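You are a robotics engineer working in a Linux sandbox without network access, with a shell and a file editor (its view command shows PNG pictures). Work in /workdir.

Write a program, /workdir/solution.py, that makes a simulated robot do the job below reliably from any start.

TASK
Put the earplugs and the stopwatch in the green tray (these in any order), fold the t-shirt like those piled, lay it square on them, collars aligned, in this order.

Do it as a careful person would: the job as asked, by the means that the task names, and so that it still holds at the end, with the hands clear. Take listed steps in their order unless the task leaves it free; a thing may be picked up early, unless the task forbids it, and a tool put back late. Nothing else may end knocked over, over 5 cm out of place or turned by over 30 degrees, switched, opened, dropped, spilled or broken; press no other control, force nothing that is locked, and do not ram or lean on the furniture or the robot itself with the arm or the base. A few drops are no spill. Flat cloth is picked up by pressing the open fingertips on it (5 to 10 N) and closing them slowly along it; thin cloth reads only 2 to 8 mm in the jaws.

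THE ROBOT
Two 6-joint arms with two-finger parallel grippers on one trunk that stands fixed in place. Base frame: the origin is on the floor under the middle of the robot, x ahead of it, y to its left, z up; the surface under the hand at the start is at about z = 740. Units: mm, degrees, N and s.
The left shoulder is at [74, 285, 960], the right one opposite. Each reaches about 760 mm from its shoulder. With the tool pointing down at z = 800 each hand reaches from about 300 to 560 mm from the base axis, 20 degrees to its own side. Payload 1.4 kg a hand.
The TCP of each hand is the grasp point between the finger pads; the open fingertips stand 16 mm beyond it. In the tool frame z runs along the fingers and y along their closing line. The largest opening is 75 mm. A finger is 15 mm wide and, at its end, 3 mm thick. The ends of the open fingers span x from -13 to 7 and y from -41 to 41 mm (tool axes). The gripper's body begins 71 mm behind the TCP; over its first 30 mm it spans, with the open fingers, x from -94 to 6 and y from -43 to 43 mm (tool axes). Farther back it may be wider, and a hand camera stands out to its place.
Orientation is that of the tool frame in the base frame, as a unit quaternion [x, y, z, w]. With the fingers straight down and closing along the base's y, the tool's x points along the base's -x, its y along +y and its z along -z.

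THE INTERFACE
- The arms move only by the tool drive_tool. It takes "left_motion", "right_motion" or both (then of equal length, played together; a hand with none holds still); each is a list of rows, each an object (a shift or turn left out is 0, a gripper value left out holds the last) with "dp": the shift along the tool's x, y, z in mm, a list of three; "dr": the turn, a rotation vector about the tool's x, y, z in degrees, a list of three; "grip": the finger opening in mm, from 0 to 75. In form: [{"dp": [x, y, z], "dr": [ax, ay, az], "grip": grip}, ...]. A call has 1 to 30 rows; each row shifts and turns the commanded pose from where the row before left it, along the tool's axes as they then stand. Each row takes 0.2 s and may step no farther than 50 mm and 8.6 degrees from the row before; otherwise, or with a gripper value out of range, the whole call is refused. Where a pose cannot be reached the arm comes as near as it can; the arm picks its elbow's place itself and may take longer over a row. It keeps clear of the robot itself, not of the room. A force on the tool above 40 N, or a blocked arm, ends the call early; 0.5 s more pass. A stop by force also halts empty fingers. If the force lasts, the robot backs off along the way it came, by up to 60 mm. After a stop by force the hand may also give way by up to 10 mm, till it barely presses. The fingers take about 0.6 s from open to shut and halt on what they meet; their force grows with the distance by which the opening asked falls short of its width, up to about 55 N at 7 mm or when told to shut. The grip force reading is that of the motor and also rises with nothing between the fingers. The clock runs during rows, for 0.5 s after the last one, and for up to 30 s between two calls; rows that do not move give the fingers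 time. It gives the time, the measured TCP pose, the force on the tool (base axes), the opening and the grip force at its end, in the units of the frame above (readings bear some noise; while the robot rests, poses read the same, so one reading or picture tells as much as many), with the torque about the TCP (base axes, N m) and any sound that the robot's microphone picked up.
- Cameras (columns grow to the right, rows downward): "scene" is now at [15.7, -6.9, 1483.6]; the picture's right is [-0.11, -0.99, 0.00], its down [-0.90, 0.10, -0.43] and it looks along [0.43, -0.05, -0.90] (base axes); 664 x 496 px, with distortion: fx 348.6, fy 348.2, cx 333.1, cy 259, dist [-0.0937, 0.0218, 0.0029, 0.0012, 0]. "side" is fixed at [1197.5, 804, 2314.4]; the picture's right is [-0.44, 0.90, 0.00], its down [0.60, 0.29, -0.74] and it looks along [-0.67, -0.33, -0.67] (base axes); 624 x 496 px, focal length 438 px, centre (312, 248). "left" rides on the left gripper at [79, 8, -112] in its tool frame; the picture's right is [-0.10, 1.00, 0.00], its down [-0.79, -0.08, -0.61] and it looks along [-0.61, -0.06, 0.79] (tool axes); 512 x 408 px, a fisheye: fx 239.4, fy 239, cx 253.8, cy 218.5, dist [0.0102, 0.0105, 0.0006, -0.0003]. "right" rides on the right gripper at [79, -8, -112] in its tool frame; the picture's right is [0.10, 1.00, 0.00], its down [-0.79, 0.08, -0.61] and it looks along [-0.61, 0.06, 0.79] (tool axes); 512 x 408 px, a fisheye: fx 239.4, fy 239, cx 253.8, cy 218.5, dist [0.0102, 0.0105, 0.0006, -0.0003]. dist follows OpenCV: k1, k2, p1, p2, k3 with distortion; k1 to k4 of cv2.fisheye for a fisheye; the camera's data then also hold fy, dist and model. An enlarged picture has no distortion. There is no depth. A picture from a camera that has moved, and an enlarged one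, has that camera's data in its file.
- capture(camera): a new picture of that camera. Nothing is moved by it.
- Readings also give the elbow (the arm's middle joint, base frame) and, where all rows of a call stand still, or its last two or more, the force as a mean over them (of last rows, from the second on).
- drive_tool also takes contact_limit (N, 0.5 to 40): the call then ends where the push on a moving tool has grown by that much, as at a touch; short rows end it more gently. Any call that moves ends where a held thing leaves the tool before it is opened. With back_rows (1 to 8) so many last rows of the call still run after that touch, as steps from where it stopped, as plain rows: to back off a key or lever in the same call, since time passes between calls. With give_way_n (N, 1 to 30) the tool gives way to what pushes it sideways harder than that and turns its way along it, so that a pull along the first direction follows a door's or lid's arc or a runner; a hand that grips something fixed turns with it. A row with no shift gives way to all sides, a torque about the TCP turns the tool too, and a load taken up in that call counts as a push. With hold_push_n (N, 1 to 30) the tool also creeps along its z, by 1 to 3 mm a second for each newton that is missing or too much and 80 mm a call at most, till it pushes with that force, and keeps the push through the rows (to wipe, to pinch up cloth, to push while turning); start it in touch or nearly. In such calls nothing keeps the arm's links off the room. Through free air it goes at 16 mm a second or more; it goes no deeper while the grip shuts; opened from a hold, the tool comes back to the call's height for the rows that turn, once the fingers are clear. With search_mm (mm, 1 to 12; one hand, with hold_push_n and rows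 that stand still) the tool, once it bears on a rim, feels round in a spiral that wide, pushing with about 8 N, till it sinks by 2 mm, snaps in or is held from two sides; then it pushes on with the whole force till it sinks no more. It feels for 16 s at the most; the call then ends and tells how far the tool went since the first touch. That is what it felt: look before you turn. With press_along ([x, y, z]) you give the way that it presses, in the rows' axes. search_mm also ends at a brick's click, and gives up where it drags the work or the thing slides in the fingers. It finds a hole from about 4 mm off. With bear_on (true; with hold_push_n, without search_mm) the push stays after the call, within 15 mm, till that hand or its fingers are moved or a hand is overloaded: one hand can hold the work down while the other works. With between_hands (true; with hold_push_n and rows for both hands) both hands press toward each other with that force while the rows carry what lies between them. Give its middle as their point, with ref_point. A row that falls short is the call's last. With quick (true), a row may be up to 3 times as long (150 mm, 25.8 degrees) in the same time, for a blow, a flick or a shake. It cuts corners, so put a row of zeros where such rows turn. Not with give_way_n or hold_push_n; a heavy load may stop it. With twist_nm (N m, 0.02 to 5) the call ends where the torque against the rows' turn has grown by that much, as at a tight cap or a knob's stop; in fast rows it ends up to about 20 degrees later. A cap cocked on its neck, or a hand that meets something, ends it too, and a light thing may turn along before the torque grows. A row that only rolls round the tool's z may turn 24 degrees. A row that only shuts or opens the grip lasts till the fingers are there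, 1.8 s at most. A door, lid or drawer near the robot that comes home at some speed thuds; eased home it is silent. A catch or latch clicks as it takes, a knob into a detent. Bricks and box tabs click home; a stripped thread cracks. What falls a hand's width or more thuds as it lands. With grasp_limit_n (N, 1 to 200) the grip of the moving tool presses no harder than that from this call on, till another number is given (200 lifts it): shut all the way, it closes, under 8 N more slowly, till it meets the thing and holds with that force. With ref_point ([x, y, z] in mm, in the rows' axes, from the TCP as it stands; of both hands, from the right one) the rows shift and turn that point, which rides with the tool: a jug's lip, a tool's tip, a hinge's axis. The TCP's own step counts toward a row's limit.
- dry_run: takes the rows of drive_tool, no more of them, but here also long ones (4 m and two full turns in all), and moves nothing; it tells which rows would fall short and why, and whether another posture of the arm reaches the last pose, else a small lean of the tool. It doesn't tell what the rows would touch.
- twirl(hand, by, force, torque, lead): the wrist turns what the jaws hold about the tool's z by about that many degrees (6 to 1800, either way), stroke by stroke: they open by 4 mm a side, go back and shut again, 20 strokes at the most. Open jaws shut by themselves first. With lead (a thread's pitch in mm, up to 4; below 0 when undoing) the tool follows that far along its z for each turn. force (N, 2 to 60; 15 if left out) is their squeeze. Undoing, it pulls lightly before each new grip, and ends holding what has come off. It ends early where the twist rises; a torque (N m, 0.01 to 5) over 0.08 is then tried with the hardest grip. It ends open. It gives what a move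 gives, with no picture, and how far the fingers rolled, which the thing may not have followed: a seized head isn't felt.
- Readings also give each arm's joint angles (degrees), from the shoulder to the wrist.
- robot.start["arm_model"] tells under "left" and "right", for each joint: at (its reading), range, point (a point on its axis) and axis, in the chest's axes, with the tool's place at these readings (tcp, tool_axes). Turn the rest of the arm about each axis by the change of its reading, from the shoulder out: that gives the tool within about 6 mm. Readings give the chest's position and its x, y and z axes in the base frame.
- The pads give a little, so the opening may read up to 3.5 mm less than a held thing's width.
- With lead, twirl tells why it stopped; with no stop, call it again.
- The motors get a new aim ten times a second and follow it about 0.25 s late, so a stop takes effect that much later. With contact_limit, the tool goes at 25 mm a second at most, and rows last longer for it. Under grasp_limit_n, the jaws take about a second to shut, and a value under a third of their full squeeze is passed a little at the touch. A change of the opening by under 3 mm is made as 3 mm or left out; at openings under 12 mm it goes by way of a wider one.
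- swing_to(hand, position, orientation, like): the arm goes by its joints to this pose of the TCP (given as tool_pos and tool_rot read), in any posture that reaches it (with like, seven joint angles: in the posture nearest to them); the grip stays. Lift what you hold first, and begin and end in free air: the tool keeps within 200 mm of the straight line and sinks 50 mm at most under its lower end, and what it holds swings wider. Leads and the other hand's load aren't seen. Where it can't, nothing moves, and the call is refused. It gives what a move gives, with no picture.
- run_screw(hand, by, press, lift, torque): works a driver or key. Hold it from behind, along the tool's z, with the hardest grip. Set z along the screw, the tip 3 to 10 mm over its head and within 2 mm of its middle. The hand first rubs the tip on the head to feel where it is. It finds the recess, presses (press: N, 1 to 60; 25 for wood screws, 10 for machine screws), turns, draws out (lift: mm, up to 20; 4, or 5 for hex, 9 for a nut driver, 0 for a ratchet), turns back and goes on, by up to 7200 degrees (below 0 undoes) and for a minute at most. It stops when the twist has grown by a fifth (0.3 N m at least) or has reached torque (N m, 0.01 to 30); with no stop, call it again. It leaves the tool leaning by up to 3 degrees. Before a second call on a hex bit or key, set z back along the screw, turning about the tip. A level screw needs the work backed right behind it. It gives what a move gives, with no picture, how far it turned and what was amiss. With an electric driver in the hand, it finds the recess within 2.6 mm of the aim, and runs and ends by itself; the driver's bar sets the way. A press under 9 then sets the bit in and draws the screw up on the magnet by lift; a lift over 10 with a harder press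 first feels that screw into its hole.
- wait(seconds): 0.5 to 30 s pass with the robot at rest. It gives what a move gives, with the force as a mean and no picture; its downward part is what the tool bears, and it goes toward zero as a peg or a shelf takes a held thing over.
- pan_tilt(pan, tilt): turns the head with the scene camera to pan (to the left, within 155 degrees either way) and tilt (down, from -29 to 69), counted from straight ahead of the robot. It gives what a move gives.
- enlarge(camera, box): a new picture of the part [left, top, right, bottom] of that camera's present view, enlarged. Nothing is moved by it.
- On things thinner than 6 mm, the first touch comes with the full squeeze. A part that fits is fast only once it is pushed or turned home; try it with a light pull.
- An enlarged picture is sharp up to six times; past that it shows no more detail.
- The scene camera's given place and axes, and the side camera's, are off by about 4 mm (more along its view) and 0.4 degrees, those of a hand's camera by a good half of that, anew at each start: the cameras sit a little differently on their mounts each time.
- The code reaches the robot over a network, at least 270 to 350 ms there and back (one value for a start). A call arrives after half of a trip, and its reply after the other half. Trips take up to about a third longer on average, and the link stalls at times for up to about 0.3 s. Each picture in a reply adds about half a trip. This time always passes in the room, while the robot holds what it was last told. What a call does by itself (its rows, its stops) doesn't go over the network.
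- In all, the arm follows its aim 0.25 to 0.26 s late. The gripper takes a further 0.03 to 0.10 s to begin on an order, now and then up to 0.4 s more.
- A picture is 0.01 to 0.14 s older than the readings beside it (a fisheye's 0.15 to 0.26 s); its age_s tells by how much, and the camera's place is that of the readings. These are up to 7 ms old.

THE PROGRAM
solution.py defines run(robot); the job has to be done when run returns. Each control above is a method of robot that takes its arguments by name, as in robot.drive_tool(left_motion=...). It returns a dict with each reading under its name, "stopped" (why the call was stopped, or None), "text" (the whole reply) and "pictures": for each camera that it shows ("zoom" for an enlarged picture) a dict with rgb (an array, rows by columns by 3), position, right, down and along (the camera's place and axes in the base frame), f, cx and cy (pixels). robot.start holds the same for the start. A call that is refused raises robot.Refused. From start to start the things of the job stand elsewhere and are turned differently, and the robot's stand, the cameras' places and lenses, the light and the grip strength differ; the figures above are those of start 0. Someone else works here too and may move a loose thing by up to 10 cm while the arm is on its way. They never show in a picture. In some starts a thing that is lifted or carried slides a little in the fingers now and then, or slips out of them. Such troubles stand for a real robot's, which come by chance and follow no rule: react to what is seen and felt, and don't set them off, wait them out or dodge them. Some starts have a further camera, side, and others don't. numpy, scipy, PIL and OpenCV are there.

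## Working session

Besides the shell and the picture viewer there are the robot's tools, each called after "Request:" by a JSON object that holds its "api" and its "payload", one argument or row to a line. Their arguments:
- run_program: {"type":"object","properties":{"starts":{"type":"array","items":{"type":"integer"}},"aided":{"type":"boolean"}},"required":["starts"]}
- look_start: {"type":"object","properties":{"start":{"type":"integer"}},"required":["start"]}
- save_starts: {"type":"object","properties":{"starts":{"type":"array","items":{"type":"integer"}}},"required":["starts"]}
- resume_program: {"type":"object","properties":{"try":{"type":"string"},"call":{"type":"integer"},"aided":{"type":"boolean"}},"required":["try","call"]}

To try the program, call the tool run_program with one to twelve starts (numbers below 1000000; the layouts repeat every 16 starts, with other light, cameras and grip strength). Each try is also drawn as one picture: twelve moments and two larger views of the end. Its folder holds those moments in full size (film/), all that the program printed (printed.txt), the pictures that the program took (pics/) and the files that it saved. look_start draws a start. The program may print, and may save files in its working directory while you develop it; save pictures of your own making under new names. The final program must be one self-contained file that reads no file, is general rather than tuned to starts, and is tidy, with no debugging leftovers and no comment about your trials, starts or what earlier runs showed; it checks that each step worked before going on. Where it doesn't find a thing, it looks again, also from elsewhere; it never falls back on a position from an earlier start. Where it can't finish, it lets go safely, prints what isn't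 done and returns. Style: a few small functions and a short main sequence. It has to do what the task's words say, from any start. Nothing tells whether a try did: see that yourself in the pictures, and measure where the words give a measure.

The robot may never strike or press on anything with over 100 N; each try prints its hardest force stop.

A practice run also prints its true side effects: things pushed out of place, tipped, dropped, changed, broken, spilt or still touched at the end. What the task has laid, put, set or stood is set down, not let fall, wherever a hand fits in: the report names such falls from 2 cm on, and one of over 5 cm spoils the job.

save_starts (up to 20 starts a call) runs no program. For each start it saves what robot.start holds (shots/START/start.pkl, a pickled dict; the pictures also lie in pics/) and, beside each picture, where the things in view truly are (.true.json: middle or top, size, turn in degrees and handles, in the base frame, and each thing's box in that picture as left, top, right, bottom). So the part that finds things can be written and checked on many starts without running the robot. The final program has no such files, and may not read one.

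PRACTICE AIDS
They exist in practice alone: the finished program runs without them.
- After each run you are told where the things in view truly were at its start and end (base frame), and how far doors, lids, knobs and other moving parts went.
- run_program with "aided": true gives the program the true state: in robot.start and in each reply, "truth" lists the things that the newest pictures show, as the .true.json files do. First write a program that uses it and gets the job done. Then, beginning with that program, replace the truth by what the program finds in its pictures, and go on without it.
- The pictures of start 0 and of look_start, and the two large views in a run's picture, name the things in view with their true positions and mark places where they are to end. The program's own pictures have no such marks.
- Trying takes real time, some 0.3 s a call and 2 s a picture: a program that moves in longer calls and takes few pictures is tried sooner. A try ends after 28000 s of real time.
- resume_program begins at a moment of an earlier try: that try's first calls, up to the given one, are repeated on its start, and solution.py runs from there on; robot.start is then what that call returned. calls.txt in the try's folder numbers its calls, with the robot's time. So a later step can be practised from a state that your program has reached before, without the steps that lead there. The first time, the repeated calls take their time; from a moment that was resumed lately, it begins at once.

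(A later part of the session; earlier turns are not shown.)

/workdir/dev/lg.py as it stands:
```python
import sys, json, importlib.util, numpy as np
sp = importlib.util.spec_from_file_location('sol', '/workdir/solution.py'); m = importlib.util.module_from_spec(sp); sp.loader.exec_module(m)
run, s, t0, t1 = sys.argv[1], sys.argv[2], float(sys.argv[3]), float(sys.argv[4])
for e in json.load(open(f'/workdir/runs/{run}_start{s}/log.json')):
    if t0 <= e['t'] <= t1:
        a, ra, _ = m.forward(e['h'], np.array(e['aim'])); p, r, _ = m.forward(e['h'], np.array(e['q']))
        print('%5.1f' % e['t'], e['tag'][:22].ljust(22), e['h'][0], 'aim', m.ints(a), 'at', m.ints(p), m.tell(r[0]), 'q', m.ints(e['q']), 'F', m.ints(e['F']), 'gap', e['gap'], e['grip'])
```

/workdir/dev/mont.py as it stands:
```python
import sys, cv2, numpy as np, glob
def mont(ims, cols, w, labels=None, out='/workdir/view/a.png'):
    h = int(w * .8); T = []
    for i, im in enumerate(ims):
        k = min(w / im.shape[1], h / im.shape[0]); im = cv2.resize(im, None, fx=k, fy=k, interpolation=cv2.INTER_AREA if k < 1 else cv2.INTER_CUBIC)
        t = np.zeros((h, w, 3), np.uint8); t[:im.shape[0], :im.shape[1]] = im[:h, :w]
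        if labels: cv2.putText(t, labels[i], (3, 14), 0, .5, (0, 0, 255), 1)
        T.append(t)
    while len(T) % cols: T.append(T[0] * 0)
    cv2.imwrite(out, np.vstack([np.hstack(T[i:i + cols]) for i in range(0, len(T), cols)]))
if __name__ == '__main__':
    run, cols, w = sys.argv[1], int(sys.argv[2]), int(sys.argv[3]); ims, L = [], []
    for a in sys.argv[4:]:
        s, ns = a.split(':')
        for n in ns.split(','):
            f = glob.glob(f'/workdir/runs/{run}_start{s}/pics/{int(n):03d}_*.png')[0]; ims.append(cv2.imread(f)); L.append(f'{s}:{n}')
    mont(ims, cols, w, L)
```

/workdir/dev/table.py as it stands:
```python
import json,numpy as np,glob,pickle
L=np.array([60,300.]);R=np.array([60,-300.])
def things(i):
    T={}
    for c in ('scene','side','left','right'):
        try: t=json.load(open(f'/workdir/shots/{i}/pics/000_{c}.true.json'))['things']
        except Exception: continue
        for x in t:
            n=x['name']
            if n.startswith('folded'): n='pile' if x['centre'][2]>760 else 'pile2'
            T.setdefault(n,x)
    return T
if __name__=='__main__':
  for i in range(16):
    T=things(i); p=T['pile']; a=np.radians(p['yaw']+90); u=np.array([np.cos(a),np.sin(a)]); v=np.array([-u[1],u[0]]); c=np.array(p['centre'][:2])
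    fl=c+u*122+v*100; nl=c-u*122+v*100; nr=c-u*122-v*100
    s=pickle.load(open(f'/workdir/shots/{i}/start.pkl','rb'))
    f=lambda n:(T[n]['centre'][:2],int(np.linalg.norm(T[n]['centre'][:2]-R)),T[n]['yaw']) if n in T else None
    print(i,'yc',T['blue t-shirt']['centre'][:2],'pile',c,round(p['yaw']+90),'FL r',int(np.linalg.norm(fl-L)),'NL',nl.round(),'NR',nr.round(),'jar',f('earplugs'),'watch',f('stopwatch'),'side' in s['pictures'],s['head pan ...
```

Request:
{"api": "run_program", "payload": {
  "starts": [32,33,34,36,37,39,42,43,44,45,46,47]
}}

```text
start 32: the program ran to its end; ended at 373 s after 175 calls; force stops 1, the hardest at 40 N; side effects: none; picture: runs/021_start32/film.png
truly, at the start (base frame, mm): earplugs middle [576.0, -532.0, 762.0], turned -110.0 degrees; odds tray top [505.0, 320.0, 744.0], turned 0.0 degrees; stopwatch middle [500.0, -392.0, 750.0], turned 13.0 degrees; blue t-shirt middle [444.0, -70.0, 742.0], its own corners (two of the hem, then the upper outer ends) [[191.0, -261.0, 742.0], [178.0, 103.0, 742.0], [561.0, 209.0, 743.0], [580.0, -340.0, 743.0]], the middle of its top edge [668.0, -62.0, 742.0], 100% lying open; folded blue t-shirt middle [303.0, -453.0, 771.0], turned -89.0 degrees; folded blue t-shirt middle [312.0, -460.0, 750.0], turned -91.0 degrees; green tray middle [505.0, 320.0, 757.0], turned 0.0 degrees
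truly, at the end (base frame, mm): earplugs middle [460.0, 323.0, 766.0], turned 23.0 degrees; odds tray top [507.0, 325.0, 744.0], turned 0.0 degrees; stopwatch middle [543.0, 322.0, 754.0], turned -90.0 degrees; blue t-shirt middle [299.0, -448.0, 795.0], its own corners (two of the hem, then the upper outer ends) [[394.0, -364.0, 789.0], [412.0, -502.0, 788.0], [325.0, -397.0, 811.0], [288.0, -430.0, 797.0]], the middle of its top edge [416.0, -440.0, 789.0], 27% lying open; folded blue t-shirt middle [302.0, -443.0, 771.0], turned -84.0 degrees; folded blue t-shirt middle [316.0, -446.0, 750.0], turned -86.0 degrees; green tray middle [507.0, 325.0, 757.0], turned 0.0 degrees; plug-on coil middle [162.0, -1010.0, 753.0], turned -90.0 degrees
pile 301,-458,1,206 see 6,-5,-5/-78 see -2,0,0/-78 | r stop 496,-393 -64,10>0,10 gap 49.7 off 4,1,0 put 246,154,740 off -1,1,3 F 7
see 4,-12,-1/66 see -3,0,0/66 | l stop 247,139 -72,28>-4,28 gap 49.9 off 4,0,0 put 543,320,743 off 2,-3,0 F 6
see 6,-7,-1 see -2,0,1 | r earp 574,-534 0,28>0,28 gap 47.5 off -3,0,-7 put 246,152,740 off 2,3,6 F 9
STOP withdraw<move stopped in row 2 (right hand): the force on the tool passed its limit at 40 N (the reading  | see 1,-13,-2 see -2,0,1 | l earp 249,138 0,-2>-4,-2 gap 47.1 off 3,1,-3 put 465,324,740 off -5,1,-1 F 8
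sleeve 4.3 corner 4.9 sleeve 2.7 strip 192 collar 2.9 2.0 end r 1.8 
packet 421,-104,-178,232,227 NOREG _round 4.0 
packet 345,-46,-8,228,226 pile 301,-458,1,206  9.2 8.8 
packet 303,-457,8,233,211

start 33: the program ran to its end; ended at 418 s after 207 calls; force stops 1, the hardest at 40 N; side effects: none; picture: runs/021_start33/film.png
truly, at the start (base frame, mm): earplugs middle [564.0, -327.0, 762.0], turned 26.0 degrees; odds tray top [505.0, 470.0, 744.0], turned 0.0 degrees; stopwatch middle [549.0, -232.0, 750.0], turned 89.0 degrees; blue t-shirt middle [444.0, 80.0, 742.0], its own corners (two of the hem, then the upper outer ends) [[191.0, -111.0, 742.0], [178.0, 253.0, 742.0], [561.0, 359.0, 743.0], [580.0, -190.0, 743.0]], the middle of its top edge [668.0, 88.0, 742.0], 100% lying open; folded blue t-shirt middle [321.0, -303.0, 771.0], turned -97.0 degrees; folded blue t-shirt middle [329.0, -318.0, 750.0], turned -99.0 degrees; plug-on coil middle [162.0, -860.0, 753.0], turned -90.0 degrees; green tray middle [505.0, 470.0, 757.0], turned 0.0 degrees
truly, at the end (base frame, mm): earplugs middle [464.0, 471.0, 766.0], turned 147.0 degrees; odds tray top [505.0, 470.0, 744.0], turned 0.0 degrees; stopwatch middle [544.0, 475.0, 754.0], turned 89.0 degrees; blue t-shirt middle [315.0, -307.0, 795.0], its own corners (two of the hem, then the upper outer ends) [[429.0, -257.0, 788.0], [396.0, -372.0, 796.0], [358.0, -296.0, 794.0], [329.0, -282.0, 792.0]], the middle of its top edge [429.0, -312.0, 789.0], 28% lying open; green tray middle [505.0, 470.0, 757.0], turned 0.0 degrees; plug-on coil middle [162.0, -860.0, 753.0], turned -90.0 degrees; folded blue t-shirt middle [322.0, -302.0, 771.0], turned -96.0 degrees; plug-on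 coil middle [162.0, -915.0, 753.0], turned -82.0 degrees; folded blue t-shirt middle [330.0, -316.0, 750.0], turned -99.0 degrees; plug-on coil middle [162.0, -973.0, 753.0], turned -96.0 degrees
pile 318,-304,-6,200 see 5,-3,-3 see -1,-1,0 | r earp 561,-325 -48,44>0,44 gap 48.3 off 0,-1,-3 put 250,308,740 off 3,6,8 F 6
STOP withdraw<move stopped in row 3 (right hand): the force on the tool passed its limit at 40 N (the reading  | see 4,-2,-3 see -3,-2,0 | l earp 256,315 0,-2>-24,-2 gap 48.0 off 0,0,1 put 463,479,744 off 1,0,-2 F 8
see 6,-3,-6/-1 see -2,-2,3/-2 | r stop 545,-229 -8,32>0,40 gap 49.9 off 3,-2,2 put 250,308,740 off 3,7,10 F 6
see 11,-4,1/72 see -6,-2,0/73 | l stop 257,314 72,14>-20,14 gap 49.9 off 0,2,0 put 542,478,748 off 2,3,-1 F 5
sleeve 3.8 corner 1.9 STOP fold_corner<fold_side stopped in row 7 (left hand): the held thing left the tool; the commanded pose is now the   | end l 0.3 corner 2.2 sleeve 2.2 end r 1.9 strip 201 NOREG STOP pinch<fold_collar stopped in row 7 (right hand): the arm was blocked; the commanded pose is now the measured  | STOP pinch<fold_collar stopped in row 7 (right hand): the arm was blocked; the commanded pose is now the measured  | collar 2.2 4.2 
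packet 391,110,-180,242,237 _round 4.5 
packet 348,147,-4,225,234 pile 318,-304,-6,201  7.7 9.0 
packet 319,-310,-5,228,214

start 34: the program ran to its end; ended at 373 s after 175 calls; force stops 1, the hardest at 40 N; side effects: none; picture: runs/021_start34/film.png
truly, at the start (base frame, mm): earplugs middle [679.0, -493.0, 762.0], turned -138.0 degrees; odds tray top [505.0, 320.0, 744.0], turned 0.0 degrees; stopwatch middle [545.0, -482.0, 750.0], turned -63.0 degrees; blue t-shirt middle [444.0, -70.0, 742.0], its own corners (two of the hem, then the upper outer ends) [[191.0, -261.0, 742.0], [178.0, 103.0, 742.0], [561.0, 209.0, 743.0], [580.0, -340.0, 743.0]], the middle of its top edge [668.0, -62.0, 742.0], 100% lying open; folded blue t-shirt middle [316.0, -426.0, 771.0], turned -98.0 degrees; folded blue t-shirt middle [325.0, -442.0, 750.0], turned -101.0 degrees; green tray middle [505.0, 320.0, 757.0], turned 0.0 degrees
truly, at the end (base frame, mm): earplugs middle [470.0, 323.0, 766.0], turned -24.0 degrees; stopwatch middle [535.0, 324.0, 754.0], turned 88.0 degrees; blue t-shirt middle [309.0, -437.0, 802.0], its own corners (two of the hem, then the upper outer ends) [[301.0, -505.0, 783.0], [397.0, -522.0, 789.0], [297.0, -437.0, 790.0], [334.0, -382.0, 782.0]], the middle of its top edge [430.0, -451.0, 783.0], 24% lying open; folded blue t-shirt middle [318.0, -425.0, 771.0], turned -97.0 degrees; folded blue t-shirt middle [326.0, -440.0, 750.0], turned -100.0 degrees; green tray middle [505.0, 320.0, 757.0], turned 0.0 degrees; plug-on coil middle [162.0, -1010.0, 753.0], turned -90.0 degrees
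pile 327,-431,-8,203 see -5,0,-7/27 see -7,-2,6/28 | r stop 557,-484 48,18>0,18 gap 49.4 off 6,-3,2 put 261,154,740 off -1,-1,2 F 8
STOP withdraw<move stopped in row 2 (right hand): the force on the tool passed its limit at 40 N (the reading  | see -13,6,0/67 see 2,-2,-1/67 | l stop 275,144 -76,10>-4,10 gap 49.7 off -3,0,-3 put 543,322,745 off -5,1,-3 F 6
see -8,0,4 see -1,2,0 | r earp 692,-496 0,50>0,50 gap 48.5 off -1,1,0 put 261,154,740 off 3,10,6 F 8
see -10,8,2 see 1,0,1 | l earp 278,154 0,2>-4,2 gap 48.5 off 0,0,0 put 467,321,744 off 0,1,14 F 16
sleeve 3.4 sleeve 2.6 strip 183 collar 2.9 4.1 
packet 424,-103,-176,232,202 _round 3.8 
packet 343,-87,-24,231,200 pile 327,-431,-8,203  5.0 8.9 
packet 327,-435,-8,224,210

start 36: the program ran to its end; ended at 358 s after 177 calls; force stops 0; side effects: none; picture: runs/021_start36/film.png
truly, at the start (base frame, mm): earplugs middle [573.0, -492.0, 762.0], turned 88.0 degrees; odds tray top [505.0, 370.0, 744.0], turned 0.0 degrees; stopwatch middle [549.0, -407.0, 750.0], turned 6.0 degrees; blue t-shirt middle [444.0, -20.0, 742.0], its own corners (two of the hem, then the upper outer ends) [[191.0, -211.0, 742.0], [178.0, 153.0, 742.0], [561.0, 259.0, 743.0], [580.0, -290.0, 743.0]], the middle of its top edge [668.0, -12.0, 742.0], 100% lying open; folded blue t-shirt middle [306.0, -377.0, 771.0], turned -85.0 degrees; folded blue t-shirt middle [320.0, -381.0, 750.0], turned -87.0 degrees; green tray middle [505.0, 370.0, 757.0], turned 0.0 degrees; plug-on coil middle [162.0, -960.0, 753.0], turned -90.0 degrees
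truly, at the end (base frame, mm): earplugs middle [464.0, 370.0, 766.0], turned -156.0 degrees; odds tray top [505.0, 370.0, 744.0], turned 0.0 degrees; stopwatch middle [537.0, 368.0, 754.0], turned 91.0 degrees; blue t-shirt middle [302.0, -385.0, 795.0], its own corners (two of the hem, then the upper outer ends) [[404.0, -297.0, 789.0], [400.0, -466.0, 787.0], [329.0, -332.0, 804.0], [318.0, -396.0, 786.0]], the middle of its top edge [415.0, -369.0, 790.0], 26% lying open; folded blue t-shirt middle [306.0, -377.0, 771.0], turned -84.0 degrees; folded blue t-shirt middle [320.0, -379.0, 750.0], turned -87.0 degrees; green tray middle [505.0, 370.0, 757.0], turned 0.0 degrees; plug-on coil middle [162.0, -960.0, 753.0], turned -90.0 degrees; plug-on coil middle [162.0, -1015.0, 753.0], turned -82.0 degrees
pile 307,-379,5,203 see -7,1,-2 see 1,-1,-2 | r earp 573,-489 0,22>0,22 gap 48.3 off 3,0,-1 put 250,206,740 off 2,2,1 F 6
see -1,-8,-2 see -1,1,1 | l earp 244,230 0,-2>-8,-2 gap 47.6 off -1,0,-1 put 466,371,742 off -1,0,1 F 8
see -6,-5,-17/-85 see 31,47,5/-87 see -8,3,4/-87 see 6,-8,-7/-87 see 0,0,1/-86 | r stop 548,-403 -76,32>0,32 gap 50.0 off -5,-2,5 put 250,206,740 off 0,-6,-10 F 3
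see 4,-3,-6/68 see -2,1,2/67 | l stop 236,210 96,8>-8,8 gap 49.7 off 11,1,1 put 543,371,744 off -3,-2,0 F 7
sleeve 3.8 sleeve 3.8 strip 180 collar 2.8 3.8 
packet 423,-40,174,229,210 NOREG _round 3.5 
packet 353,-3,-15,226,208 pile 307,-379,5,203  8.0 9.4 
packet 309,-383,6,229,206

start 37: the program ran to its end; ended at 377 s after 178 calls; force stops 0; side effects: none; picture: runs/021_start37/film.png
truly, at the start (base frame, mm): earplugs middle [577.0, -360.0, 762.0], turned -34.0 degrees; odds tray top [555.0, 370.0, 744.0], turned 0.0 degrees; stopwatch middle [571.0, -466.0, 750.0], turned -107.0 degrees; blue t-shirt middle [494.0, -20.0, 742.0], its own corners (two of the hem, then the upper outer ends) [[241.0, -211.0, 742.0], [228.0, 153.0, 742.0], [611.0, 259.0, 743.0], [630.0, -290.0, 743.0]], the middle of its top edge [718.0, -12.0, 742.0], 100% lying open; folded blue t-shirt middle [360.0, -378.0, 771.0], turned -95.0 degrees; folded blue t-shirt middle [369.0, -391.0, 750.0], turned -98.0 degrees; green tray middle [555.0, 370.0, 757.0], turned 0.0 degrees
truly, at the end (base frame, mm): earplugs middle [520.0, 369.0, 766.0], turned 61.0 degrees; odds tray top [555.0, 370.0, 744.0], turned 0.0 degrees; stopwatch middle [587.0, 370.0, 754.0], turned -93.0 degrees; blue t-shirt middle [359.0, -369.0, 796.0], its own corners (two of the hem, then the upper outer ends) [[467.0, -321.0, 788.0], [422.0, -477.0, 792.0], [406.0, -310.0, 809.0], [348.0, -336.0, 794.0]], the middle of its top edge [474.0, -401.0, 787.0], 25% lying open; folded blue t-shirt middle [360.0, -378.0, 771.0], turned -95.0 degrees; folded blue t-shirt middle [369.0, -391.0, 750.0], turned -98.0 degrees; plug-on coil middle [212.0, -960.0, 753.0], turned -90.0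 degrees; green tray middle [555.0, 370.0, 757.0], turned 0.0 degrees; plug-on coil middle [212.0, -1015.0, 753.0], turned -82.0 degrees
pile 364,-387,-5,204 see 2,-3,-6 see -1,2,-1 | r earp 581,-364 0,24>0,24 gap 47.9 off 0,-1,-1 put 302,202,740 off 0,1,1 F 8
see -11,18,2 see 4,-3,0 | l earp 298,187 0,2>-8,2 gap 48.3 off -1,0,-2 put 512,367,745 off -1,0,1 F 9
see 0,-5,-8/-14 see 0,4,0/-13 | r stop 576,-471 4,24>0,24 gap 49.8 off 10,-4,5 put 302,202,740 off -2,0,-1 F 7
see -5,17,-9/60 see 7,-3,-1/59 | l stop 301,194 80,20>-8,20 gap 50.6 off -3,1,2 put 588,369,738 off -1,-2,-6 F 5
near 3.8 3.1 sleeve 2.7 sleeve 4.4 strip 182 collar 2.9 4.2 
packet 427,-56,-175,240,210 _round 6.7 
packet 296,-63,-29,222,214 pile 364,-387,-5,204  8.8 9.7 
packet 368,-382,-9,234,202

start 39: the program ran to its end; ended at 351 s after 166 calls; force stops 0; side effects: none; picture: runs/021_start39/film.png
truly, at the start (base frame, mm): earplugs middle [561.0, -399.0, 762.0], turned 136.0 degrees; odds tray top [505.0, 370.0, 744.0], turned 0.0 degrees; stopwatch middle [697.0, -322.0, 750.0], turned 90.0 degrees; blue t-shirt middle [444.0, -20.0, 742.0], its own corners (two of the hem, then the upper outer ends) [[191.0, -211.0, 742.0], [178.0, 153.0, 742.0], [561.0, 259.0, 743.0], [580.0, -290.0, 743.0]], the middle of its top edge [668.0, -12.0, 742.0], 100% lying open; folded blue t-shirt middle [303.0, -379.0, 771.0], turned -80.0 degrees; folded blue t-shirt middle [316.0, -377.0, 750.0], turned -82.0 degrees; green tray middle [505.0, 370.0, 757.0], turned 0.0 degrees
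truly, at the end (base frame, mm): earplugs middle [461.0, 365.0, 766.0], turned -107.0 degrees; odds tray top [505.0, 369.0, 744.0], turned 0.0 degrees; stopwatch middle [535.0, 370.0, 754.0], turned -91.0 degrees; blue t-shirt middle [296.0, -368.0, 795.0], its own corners (two of the hem, then the upper outer ends) [[386.0, -277.0, 790.0], [408.0, -433.0, 788.0], [337.0, -334.0, 801.0], [314.0, -344.0, 786.0]], the middle of its top edge [410.0, -351.0, 787.0], 27% lying open; folded blue t-shirt middle [303.0, -378.0, 771.0], turned -80.0 degrees; folded blue t-shirt middle [317.0, -377.0, 750.0], turned -82.0 degrees; green tray middle [505.0, 369.0, 757.0], turned 0.0 degrees; plug-on coil middle [162.0, -960.0, 753.0], turned -90.0 degrees
pile 296,-382,10,204 see 25,-8,-1 see -4,-2,1 | r earp 551,-399 0,20>0,20 gap 47.5 off -2,-1,1 put 243,203,740 off 0,-4,-1 F 10
see 0,1,0 see 1,1,0 | l earp 251,174 0,-2>-8,-2 gap 47.9 off -2,1,-2 put 459,368,744 off -1,0,-1 F 6
see 28,-4,11/-1 see -4,-3,-1/0 | r stop 683,-323 4,46>4,40 gap 49.5 off -2,4,-2 put 243,203,740 off 2,13,11 F 10
see -2,2,-5/73 see 1,-1,0/74 | l stop 256,192 -76,6>-8,6 gap 49.5 off -2,0,-2 put 538,372,745 off -2,0,-5 F 6
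sleeve 4.0 sleeve 4.3 strip 200 collar 3.3 2.6 
packet 414,-37,-174,233,223 _round 5.0 
packet 323,-15,-9,231,224 pile 296,-382,10,204  9.6 8.2 
packet 293,-378,10,228,207

start 42: the program ran to its end; ended at 346 s after 169 calls; force stops 0; side effects: none; picture: runs/021_start42/film.png
truly, at the start (base frame, mm): earplugs middle [759.0, -222.0, 762.0], turned 80.0 degrees; odds tray top [505.0, 470.0, 744.0], turned 0.0 degrees; stopwatch middle [518.0, -434.0, 750.0], turned -42.0 degrees; blue t-shirt middle [444.0, 80.0, 742.0], its own corners (two of the hem, then the upper outer ends) [[191.0, -111.0, 742.0], [178.0, 253.0, 742.0], [561.0, 359.0, 743.0], [580.0, -190.0, 743.0]], the middle of its top edge [668.0, 88.0, 742.0], 100% lying open; folded blue t-shirt middle [302.0, -283.0, 771.0], turned -91.0 degrees; folded blue t-shirt middle [311.0, -292.0, 750.0], turned -93.0 degrees; plug-on coil middle [162.0, -860.0, 753.0], turned -90.0 degrees; green tray middle [505.0, 470.0, 757.0], turned 0.0 degrees
truly, at the end (base frame, mm): earplugs middle [463.0, 466.0, 766.0], turned 147.0 degrees; odds tray top [505.0, 469.0, 744.0], turned 0.0 degrees; stopwatch middle [540.0, 469.0, 754.0], turned -91.0 degrees; blue t-shirt middle [306.0, -296.0, 795.0], its own corners (two of the hem, then the upper outer ends) [[416.0, -229.0, 787.0], [386.0, -380.0, 787.0], [358.0, -259.0, 804.0], [344.0, -298.0, 786.0]], the middle of its top edge [418.0, -292.0, 789.0], 27% lying open; plug-on coil middle [162.0, -860.0, 753.0], turned -90.0 degrees; green tray middle [505.0, 469.0, 757.0], turned 0.0 degrees; plug-on coil middle [162.0, -915.0, 753.0], turned -82.0 degrees; folded blue t-shirt middle [302.0, -282.0, 771.0], turned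 -90.0 degrees; folded blue t-shirt middle [311.0, -291.0, 750.0], turned -93.0 degrees; plug-on coil middle [162.0, -973.0, 753.0], turned -96.0 degrees
pile 309,-294,0,203 see -6,9,0/47 see -1,-3,0/46 | r stop 526,-441 64,42>0,42 gap 50.0 off -1,0,-1 put 252,296,740 off 0,2,2 F 6
see 1,10,-5/72 see -2,4,1/74 | l stop 255,289 72,14>-20,14 gap 49.4 off 6,-1,-1 put 543,474,743 off 1,-1,0 F 6
see -7,3,-5 see 0,2,0 | r earp 766,-227 0,58>0,58 gap 48.6 off -2,0,2 put 251,296,740 off 1,4,0 F 5
see -4,8,-1 see -1,2,0 | l earp 256,293 0,-2>-20,-2 gap 48.1 off -1,2,-2 put 463,471,739 off 0,-1,4 F 9
sleeve 4.8 sleeve 4.0 strip 192 STOP pinch<fold_collar stopped in row 9 (right hand): the arm was blocked; the commanded pose is now the measured  | collar 2.9 1.9 end r 1.9 
packet 410,84,180,240,222 _round 6.7 
packet 340,101,-7,234,219 pile 309,-294,0,203  8.2 8.6 
packet 315,-304,0,239,220

start 43: the program ran to its end; ended at 364 s after 177 calls; force stops 0; side effects: none; picture: runs/021_start43/film.png
truly, at the start (base frame, mm): earplugs middle [555.0, -331.0, 762.0], turned -1.0 degrees; odds tray top [555.0, 470.0, 744.0], turned 0.0 degrees; stopwatch middle [561.0, -462.0, 750.0], turned 17.0 degrees; blue t-shirt middle [494.0, 80.0, 742.0], its own corners (two of the hem, then the upper outer ends) [[241.0, -111.0, 742.0], [228.0, 253.0, 742.0], [611.0, 359.0, 743.0], [630.0, -190.0, 743.0]], the middle of its top edge [718.0, 88.0, 742.0], 100% lying open; folded blue t-shirt middle [347.0, -315.0, 771.0], turned -96.0 degrees; folded blue t-shirt middle [356.0, -328.0, 750.0], turned -98.0 degrees
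truly, at the end (base frame, mm): earplugs middle [518.0, 466.0, 766.0], turned 2.0 degrees; odds tray top [557.0, 466.0, 744.0], turned 0.0 degrees; stopwatch middle [585.0, 466.0, 754.0], turned 87.0 degrees; blue t-shirt middle [345.0, -324.0, 796.0], its own corners (two of the hem, then the upper outer ends) [[450.0, -241.0, 786.0], [449.0, -403.0, 788.0], [375.0, -283.0, 799.0], [385.0, -337.0, 786.0]], the middle of its top edge [456.0, -328.0, 789.0], 26% lying open; plug-on coil middle [212.0, -860.0, 753.0], turned -90.0 degrees; plug-on coil middle [212.0, -915.0, 753.0], turned -82.0 degrees; green tray middle [557.0, 466.0, 757.0], turned 0.0 degrees; folded blue t-shirt middle [347.0, -314.0, 771.0], turned -95.0 degrees; folded blue t-shirt middle [356.0, -328.0, 750.0], turned -98.0 degrees; plug-on coil middle [212.0, -973.0, 753.0], turned -96.0 degrees; plug-on coil middle [212.0, -1028.0, 753.0], turned -86.0 degrees
pile 346,-313,-5,200 see 1,4,-8 see 3,-3,2 | r earp 553,-326 64,48>0,48 gap 48.6 off 1,0,-2 put 300,307,740 off 0,-2,-6 F 4
see -3,-7,1 see -1,1,2 | l earp 287,309 0,6>-20,8 gap 48.2 off -4,0,-2 put 516,468,744 off -1,0,4 F 10
see 5,-14,-19/-74 see 0,-4,3/-82 | r stop 557,-455 -64,48>0,48 gap 51.1 off 3,0,0 put 300,307,740 off 0,-2,-9 F 3
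see 3,-2,-6/74 see 1,2,0/74 | l stop 288,308 72,26>-20,26 gap 49.3 off -5,1,-1 put 591,468,743 off -4,-2,-5 F 6
near 4.0 4.3 sleeve 4.0 sleeve 4.0 strip 194 collar 4.0 4.0 
packet 420,85,179,234,216 _round 4.3 
packet 331,123,0,225,216 pile 346,-313,-5,200  8.6 9.0 
packet 344,-320,0,225,211

start 44: the program ran to its end; ended at 339 s after 165 calls; force stops 0; side effects: none; picture: runs/021_start44/film.png
truly, at the start (base frame, mm): earplugs middle [708.0, -354.0, 762.0], turned -62.0 degrees; odds tray top [505.0, 370.0, 744.0], turned 0.0 degrees; stopwatch middle [534.0, -364.0, 750.0], turned -90.0 degrees; blue t-shirt middle [444.0, -20.0, 742.0], its own corners (two of the hem, then the upper outer ends) [[191.0, -211.0, 742.0], [178.0, 153.0, 742.0], [561.0, 259.0, 743.0], [580.0, -290.0, 743.0]], the middle of its top edge [668.0, -12.0, 742.0], 100% lying open; folded blue t-shirt middle [297.0, -413.0, 771.0], turned -94.0 degrees; folded blue t-shirt middle [306.0, -425.0, 750.0], turned -96.0 degrees; green tray middle [505.0, 370.0, 757.0], turned 0.0 degrees
truly, at the end (base frame, mm): earplugs middle [465.0, 368.0, 766.0], turned 41.0 degrees; odds tray top [505.0, 370.0, 744.0], turned 0.0 degrees; stopwatch middle [542.0, 366.0, 754.0], turned 89.0 degrees; blue t-shirt middle [301.0, -417.0, 796.0], its own corners (two of the hem, then the upper outer ends) [[419.0, -345.0, 790.0], [409.0, -499.0, 790.0], [324.0, -399.0, 797.0], [277.0, -405.0, 802.0]], the middle of its top edge [410.0, -422.0, 787.0], 27% lying open; folded blue t-shirt middle [298.0, -411.0, 771.0], turned -92.0 degrees; folded blue t-shirt middle [307.0, -421.0, 750.0], turned -94.0 degrees; green tray middle [505.0, 370.0, 757.0], turned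 0.0 degrees; plug-on coil middle [162.0, -960.0, 753.0], turned -90.0 degrees
pile 303,-425,-3,206 see -2,3,-1/-1 see -3,0,2/-1 | r stop 539,-371 8,20>0,20 gap 49.4 off -1,-2,-3 put 255,200,740 off -2,2,8 F 9
see -9,-7,2/68 see 0,4,0/69 | l stop 264,187 -80,12>-8,12 gap 49.4 off -2,-2,-2 put 544,370,745 off 0,0,4 F 9
see -6,3,2 see -1,0,0 | r earp 716,-361 0,48>0,48 gap 48.7 off 4,-1,5 put 255,200,740 off 3,10,9 F 7
see -4,-7,-1 see -1,1,0 | l earp 269,197 0,-2>-8,-2 gap 47.6 off 0,1,-2 put 467,369,743 off 1,-1,-1 F 5
sleeve 2.8 sleeve 2.9 strip 192 collar 3.0 2.6 
packet 410,-41,-175,238,215 NOREG _round 3.5 
packet 352,-7,-12,234,215 pile 303,-425,-3,207  9.2 9.8 
packet 309,-432,0,233,217

start 45: the program ran to its end; ended at 352 s after 170 calls; force stops 1, the hardest at 40 N; side effects: none; picture: runs/021_start45/film.png
truly, at the start (base frame, mm): earplugs middle [772.0, -371.0, 762.0], turned 26.0 degrees; odds tray top [505.0, 320.0, 744.0], turned 0.0 degrees; stopwatch middle [550.0, -468.0, 750.0], turned -4.0 degrees; blue t-shirt middle [444.0, -70.0, 742.0], its own corners (two of the hem, then the upper outer ends) [[191.0, -261.0, 742.0], [178.0, 103.0, 742.0], [561.0, 209.0, 743.0], [580.0, -340.0, 743.0]], the middle of its top edge [668.0, -62.0, 742.0], 100% lying open; folded blue t-shirt middle [327.0, -453.0, 771.0], turned -91.0 degrees; folded blue t-shirt middle [336.0, -462.0, 750.0], turned -94.0 degrees; green tray middle [505.0, 320.0, 757.0], turned 0.0 degrees
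truly, at the end (base frame, mm): earplugs middle [462.0, 318.0, 766.0], turned 130.0 degrees; odds tray top [505.0, 320.0, 744.0], turned 0.0 degrees; stopwatch middle [541.0, 320.0, 754.0], turned -86.0 degrees; blue t-shirt middle [323.0, -446.0, 796.0], its own corners (two of the hem, then the upper outer ends) [[417.0, -365.0, 787.0], [419.0, -528.0, 790.0], [360.0, -401.0, 801.0], [335.0, -441.0, 786.0]], the middle of its top edge [442.0, -444.0, 786.0], 27% lying open; folded blue t-shirt middle [328.0, -450.0, 771.0], turned -90.0 degrees; folded blue t-shirt middle [337.0, -458.0, 750.0], turned -92.0 degrees; green tray middle [505.0, 320.0, 757.0], turned 0.0 degrees; plug-on coil middle [162.0, -1010.0, 753.0], turned -90.0 degrees
pile 327,-460,-1,206 see -5,-3,-7/87 see 0,2,0/87 | r stop 549,-470 -72,26>0,26 gap 49.8 off 1,0,2 put 246,150,740 off -4,-4,-2 F 9
see 4,4,-1/64 see 0,0,0/63 | l stop 238,138 -76,36>0,36 gap 49.4 off -1,0,-1 put 536,321,744 off 1,-1,-1 F 8
see -40,-1,-11 see 44,-2,9 see 1,4,-1 | r earp 771,-373 0,58>8,58 gap 53.0 off 0,2,-1 put 246,151,740 off 2,11,9 F 5
see 2,5,0 see -1,0,2 | l earp 236,155 0,-2>0,-2 gap 48.0 off -3,0,-3 put 458,319,747 off 0,0,-2 F 8
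sleeve 2.9 sleeve 2.7 strip 198 collar 3.0 3.8 
packet 411,-91,-178,241,217 STOP pinch<swing_round stopped in row 5 (left hand): the force on the tool passed its limit at 40 N (the readings  | _round 4.6 
packet 341,-66,-14,233,213 pile 327,-460,-1,206  7.8 9.4 
packet 330,-461,3,227,200

start 46: the program ran to its end; ended at 376 s after 176 calls; force stops 1, the hardest at 40 N; side effects: none; picture: runs/021_start46/film.png
truly, at the start (base frame, mm): earplugs middle [535.0, -560.0, 762.0], turned 6.0 degrees; odds tray top [505.0, 320.0, 744.0], turned 0.0 degrees; stopwatch middle [537.0, -395.0, 750.0], turned -138.0 degrees; blue t-shirt middle [444.0, -70.0, 742.0], its own corners (two of the hem, then the upper outer ends) [[191.0, -261.0, 742.0], [178.0, 103.0, 742.0], [561.0, 209.0, 743.0], [580.0, -340.0, 743.0]], the middle of its top edge [668.0, -62.0, 742.0], 100% lying open; folded blue t-shirt middle [300.0, -392.0, 771.0], turned -90.0 degrees; folded blue t-shirt middle [309.0, -401.0, 750.0], turned -93.0 degrees; green tray middle [505.0, 320.0, 757.0], turned 0.0 degrees
truly, at the end (base frame, mm): earplugs middle [458.0, 319.0, 766.0], turned 151.0 degrees; odds tray top [505.0, 320.0, 744.0], turned 0.0 degrees; stopwatch middle [293.0, 148.0, 750.0], turned -11.0 degrees; blue t-shirt middle [298.0, -377.0, 795.0], its own corners (two of the hem, then the upper outer ends) [[390.0, -299.0, 791.0], [386.0, -393.0, 795.0], [326.0, -345.0, 791.0], [323.0, -376.0, 786.0]], the middle of its top edge [417.0, -376.0, 782.0], 26% lying open; folded blue t-shirt middle [300.0, -391.0, 771.0], turned -90.0 degrees; folded blue t-shirt middle [310.0, -399.0, 750.0], turned -92.0 degrees; green tray middle [505.0, 320.0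, 757.0], turned 0.0 degrees
pile 296,-398,0,203 see 13,-15,-1 see -3,0,1 | r earp 529,-561 0,24>0,24 gap 47.3 off -2,-1,-4 put 245,151,740 off -1,0,2 F 12
see 6,-7,0 see -2,1,0 | l earp 252,123 -4,0>-4,0 gap 48.0 off -1,0,-1 put 461,320,743 off -1,1,-2 F 7
see 15,-9,-2/-49 see -3,1,-2/-51 | r stop 530,-397 -40,10>0,10 gap 49.9 off 2,-1,1 put 245,151,740 off 0,1,4 F 10
STOP withdraw<move stopped in row 2 (right hand): the force on the tool passed its limit at 40 N (the reading  | see 8,-16,2/65 see -2,2,1/64 STOP settle<take None reach | | l stop 254,128 None gap 75.0 sleeve 3.7 corner 3.3 sleeve 2.9 strip 197 collar 3.7 3.3 
packet 391,-87,-177,244,212 NOREG _round 4.6 
packet 350,-59,-20,229,214 pile 296,-398,0,203  9.5 6.6 
packet 299,-395,2,228,199

start 47: the program ran to its end; ended at 353 s after 170 calls; force stops 0; side effects: none; picture: runs/021_start47/film.png
truly, at the start (base frame, mm): earplugs middle [689.0, -348.0, 762.0], turned 107.0 degrees; odds tray top [505.0, 470.0, 744.0], turned 0.0 degrees; stopwatch middle [464.0, -489.0, 750.0], turned 71.0 degrees; blue t-shirt middle [444.0, 80.0, 742.0], its own corners (two of the hem, then the upper outer ends) [[191.0, -111.0, 742.0], [178.0, 253.0, 742.0], [561.0, 359.0, 743.0], [580.0, -190.0, 743.0]], the middle of its top edge [668.0, 88.0, 742.0], 100% lying open; folded blue t-shirt middle [335.0, -284.0, 771.0], turned -107.0 degrees; folded blue t-shirt middle [341.0, -295.0, 750.0], turned -110.0 degrees; plug-on coil middle [162.0, -860.0, 753.0], turned -90.0 degrees; plug-on coil middle [162.0, -915.0, 753.0], turned -82.0 degrees
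truly, at the end (base frame, mm): earplugs middle [470.0, 472.0, 766.0], turned -177.0 degrees; odds tray top [506.0, 472.0, 744.0], turned 0.0 degrees; stopwatch middle [535.0, 467.0, 754.0], turned 90.0 degrees; blue t-shirt middle [329.0, -279.0, 795.0], its own corners (two of the hem, then the upper outer ends) [[443.0, -243.0, 788.0], [385.0, -399.0, 789.0], [384.0, -260.0, 807.0], [341.0, -263.0, 795.0]], the middle of its top edge [443.0, -316.0, 784.0], 27% lying open; plug-on coil middle [162.0, -860.0, 753.0], turned -90.0 degrees; green tray middle [506.0, 472.0, 757.0], turned 0.0 degrees; plug-on coil middle [162.0, -915.0, 753.0], turned -82.0 degrees; folded blue t-shirt middle [335.0, -284.0, 771.0], turned -107.0 degrees; folded blue t-shirt middle [342.0, -295.0, 750.0], turned -110.0 degrees; plug-on coil middle [162.0, -973.0, 753.0], turned -96.0 degrees
pile 336,-287,-17,200 see 5,-6,-1/-22 see -1,-1,-1/-20 | r stop 466,-487 4,44>0,44 gap 49.4 off 3,3,2 put 251,302,740 off 3,5,6 F 6
see -7,8,-8/72 see 2,-2,1/71 | l stop 262,294 72,14>-20,14 gap 49.4 off -14,3,0 put 540,464,737 off -3,0,2 F 8
see 5,0,0 see -1,0,1 | r earp 690,-348 0,44>0,44 gap 47.7 off -1,-2,-4 put 251,302,740 off -1,5,8 F 7
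see -8,6,3 see 0,0,0 | l earp 260,294 0,-2>-24,-2 gap 48.3 off -1,0,1 put 466,469,739 off 0,-1,8 F 11
sleeve 3.5 sleeve 3.8 strip 200 STOP pinch<fold_collar stopped in row 7 (right hand): the arm was blocked; the commanded pose is now the measured  | collar 2.6 3.4 
packet 429,71,-173,239,223 _round 6.1 
packet 331,73,-11,235,223 pile 336,-287,-17,200  7.8 9.4 
packet 339,-283,-18,229,205
```

```bash
cd /workdir/dev; cat piles.py; python lg.py 021 32 100 150 | grep -B3 -A2 'withdraw' | head -12 | cut -c1-130; python lg.py 021 46 100 160 | grep -E 'set_down|withdraw|settle<take +l' | cut -c1-130
```

```text
"""plan views of the last zoom at the pile: RUN COLS SIZE starts..."""
import sys,glob,cv2,numpy as np
sys.path.insert(0,'/workdir/dev')
from cam import load,project
from table import things
from tops import tile
def view(f,i,size,z=797):
    p=things(i%16)['pile']; a=np.radians(p['yaw']+90); u=np.array([np.cos(a),np.sin(a)]); v=np.array([-u[1],u[0]]); c=np.array(p['centre'][:2])
    g=np.linspace(190,-190,size); A,B=np.meshgrid(g,g,indexing='ij'); xy=c+A[...,None]*u+B[...,None]*v
    pic=load(f); uv=project(pic,np.dstack([xy,0*A+z])).astype(np.float32)
    im=cv2.remap(pic['rgb'],uv[...,0],uv[...,1],cv2.INTER_CUBIC)[:,:,::-1]
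    im=np.clip((im/255.)**.7*280,0,255).astype(np.uint8).copy(); s=size/380
    cv2.rectangle(im,(int(82.5*s),int(68*s)),(int(297.5*s),int(312*s)),(0,0,255),1)
    cv2.putText(im,f.split('/')[-3][4:],(3,12),0,.45,(0,0,200)); return im
if __name__=='__main__':
    tile([view(sorted(glob.glob(f'/workdir/runs/{sys.argv[1]}_start{s}/pics/*_zoom.png'))[-1],int(s),int(sys.argv[3])) for s in sys.argv[4:]],int(sys.argv[2]))
128.9 settle<set_down        r aim 250,158,793 at 245,153,780 y68 l28 t69 q 68,41,81,30,1,0 F 0,4,-2 gap 47.5 26.0
130.8 settle<set_down        r aim 250,148,760 at 246,153,770 y68 l28 t68 q 68,42,82,28,0,0 F -1,0,1 gap 47.5 25.2
133.2 set_down<move          r aim 248,141,730 at 249,157,760 y67 l29 t67 q 68,43,83,25,0,0 F -1,-3,9 gap 47.5 26.4
134.4 withdraw<move          r aim 248,157,755 at 248,157,755 y67 l29 t68 q 68,44,82,25,0,0 F 0,-2,4 gap 64.4 0.1
136.5 withdraw<move          r aim 249,159,868 at 249,158,850 y67 l29 t67 q 68,35,75,42,0,0 F 1,0,-1 gap 64.4 0.1
142.8 travel<park            r aim 220,-620,930 at 218,-618,919 y-61 l2 t131 q -63,30,63,88,0,-2 F 0,0,-2 gap 64.4 0.1
129.1 settle<set_down        r aim 255,159,783 at 246,153,765 y68 l10 t68 q 68,58,48,63,0,0 F 3,6,-2 gap 49.5 28.4
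130.8 settle<set_down        r aim 250,149,760 at 246,152,763 y68 l10 t68 q 68,59,49,63,0,0 F -1,-2,1 gap 49.5 28.7
133.5 set_down<move          r aim 248,144,721 at 246,156,751 y68 l10 t67 q 68,60,49,61,0,0 F 0,3,10 gap 49.5 28.1
134.7 withdraw<move          r aim 247,156,751 at 247,156,751 y68 l11 t68 q 68,60,49,60,0,0 F 1,0,3 gap 65.3 0.1
137.0 withdraw<move          r aim 248,157,869 at 248,155,847 y68 l10 t68 q 68,55,36,79,0,0 F 0,0,-2 gap 65.6 0.1
155.9 settle<take            l aim 271,101,780 at 255,112,772 y-115 l8 t-118 q -47,17,119,42,-8,69 F -2,2,0 gap 75.0 0.1
158.9 settle<take            l aim 253,118,755 at 253,118,755 y-115 l11 t-118 q -45,19,122,36,-10,70 F -1,0,2 gap 75.0 0.0
```

```bash
cd /workdir/dev; python piles.py 021 4 440 32 33 34 36 37 39 42 43 44 45 46 47
```

```text
(no output)
```

View /workdir/view/a.png

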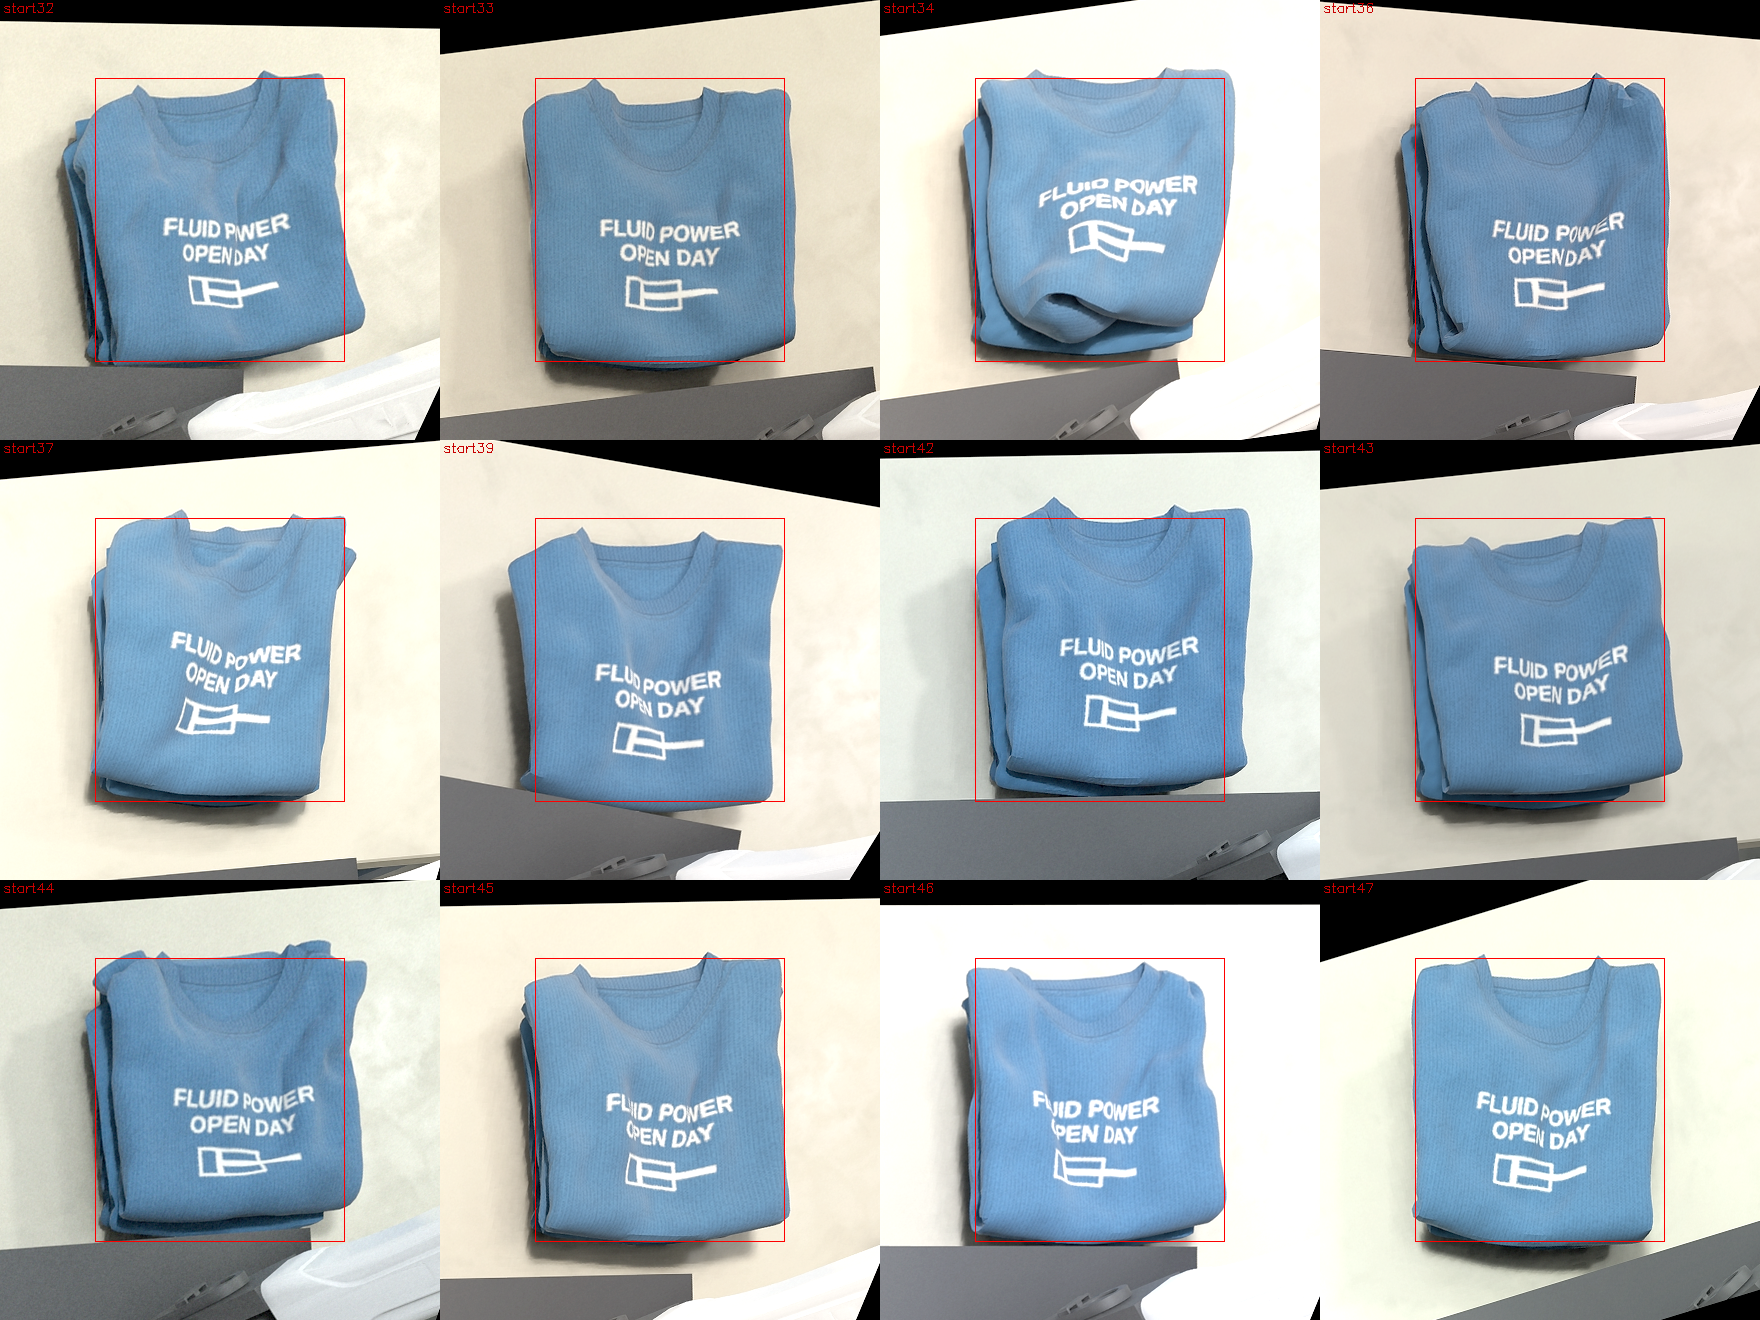

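```bash
cd /workdir/dev; ls ../runs/021_start34/pics | grep png | tail -22 | tr '\n' ' '; python lg.py 021 34 300 360 | grep 'pinch.* l ' | cut -c1-130; python - <<'E'
import glob, cv2
from mont import mont
fs=sorted(glob.glob('/workdir/runs/021_start34/pics/*.png'))
sel=[fs[i] for i in (-14,-11,-9,-7,-4,-3)]
ims=[cv2.imread(f) for f in sel]
ims=[im[100:450,120:560] if 'zoom' in f else im for im,f in zip(ims,sel)]
mont(ims,3,560,[f[-14:] for f in sel])
E
```

```text
118_zoom.png 119_zoom.png 120_zoom.png 121_zoom.png 124_left.png 133_zoom.png 136_right.png 145_zoom.png 148_left.png 149_right.png 155_zoom.png 159_zoom.png 164_zoom.png 165_zoom.png 167_left.png 178_zoom.png 179_zoom.png 180_zoom.png 182_left.png 183_right.png 208_zoom.png 209_zoom.png 317.1 travel<pinch           l aim 426,-31,832 at 424,-25,836 y-25 l13 t-25 q -42,50,47,70,4,-16 F -4,4,0 gap 56.4 0.1
319.6 pinch<carry            l aim 423,-28,781 at 424,-20,789 y-24 l12 t-39 q -40,52,56,60,0,-17 F 0,1,0 gap 56.4 0.0
320.8 pinch<carry            l aim 419,-33,755 at 425,-32,767 y-24 l14 t-49 q -40,54,57,55,-2,-17 F 0,-1,1 gap 56.4 0.1
323.1 pinch<carry            l aim 401,-2,699 at 423,-30,745 y-24 l14 t-48 q -40,55,60,51,-2,-17 F 1,0,14 gap 56.4 0.4
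326.2 pinch<carry            l aim 391,-21,697 at 416,-52,747 y-25 l20 t-71 q -40,55,61,47,-10,-18 F 0,1,14 gap 4.6 58.0
328.3 pinch<carry            l aim 432,-24,764 at 429,-24,752 y-23 l14 t-40 q -40,55,58,53,0,-17 F -1,0,0 gap 56.6 0.7
329.4 pinch<carry            l aim 420,-33,781 at 422,-22,759 y-23 l12 t-40 q -40,55,56,57,0,-18 F 0,1,-2 gap 56.6 0.0
330.7 pinch<carry            l aim 420,-45,787 at 423,-34,774 y-24 l14 t-47 q -41,54,56,56,-2,-17 F 5,-3,0 gap 56.6 0.0
333.0 pinch<carry            l aim 390,-16,702 at 419,-36,745 y-24 l14 t-51 q -41,56,58,52,-3,-17 F 2,2,10 gap 56.6 0.1
336.1 pinch<carry            l aim 380,-35,700 at 409,-59,747 y-25 l20 t-75 q -40,56,60,48,-11,-18 F 1,1,13 gap 4.8 58.1
338.2 pinch<carry            l aim 423,-37,765 at 423,-33,758 y-23 l14 t-42 q -41,55,58,54,0,-18 F -2,2,-1 gap 57.1 0.0
339.4 pinch<carry            l aim 418,-38,781 at 419,-29,764 y-23 l12 t-42 q -41,55,56,58,0,-18 F -1,1,-2 gap 57.1 0.1
340.6 pinch<carry            l aim 416,-48,780 at 416,-34,765 y-24 l12 t-47 q -41,55,56,57,-1,-18 F 2,-1,-1 gap 57.1 0.0
342.9 pinch<carry            l aim 391,-25,702 at 420,-43,745 y-25 l15 t-50 q -41,57,57,51,-2,-18 F 0,0,12 gap 57.1 0.0
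346.0 pinch<carry            l aim 381,-43,701 at 409,-69,747 y-26 l21 t-73 q -41,56,59,47,-11,-19 F 0,2,13 gap 5.0 58.0
```

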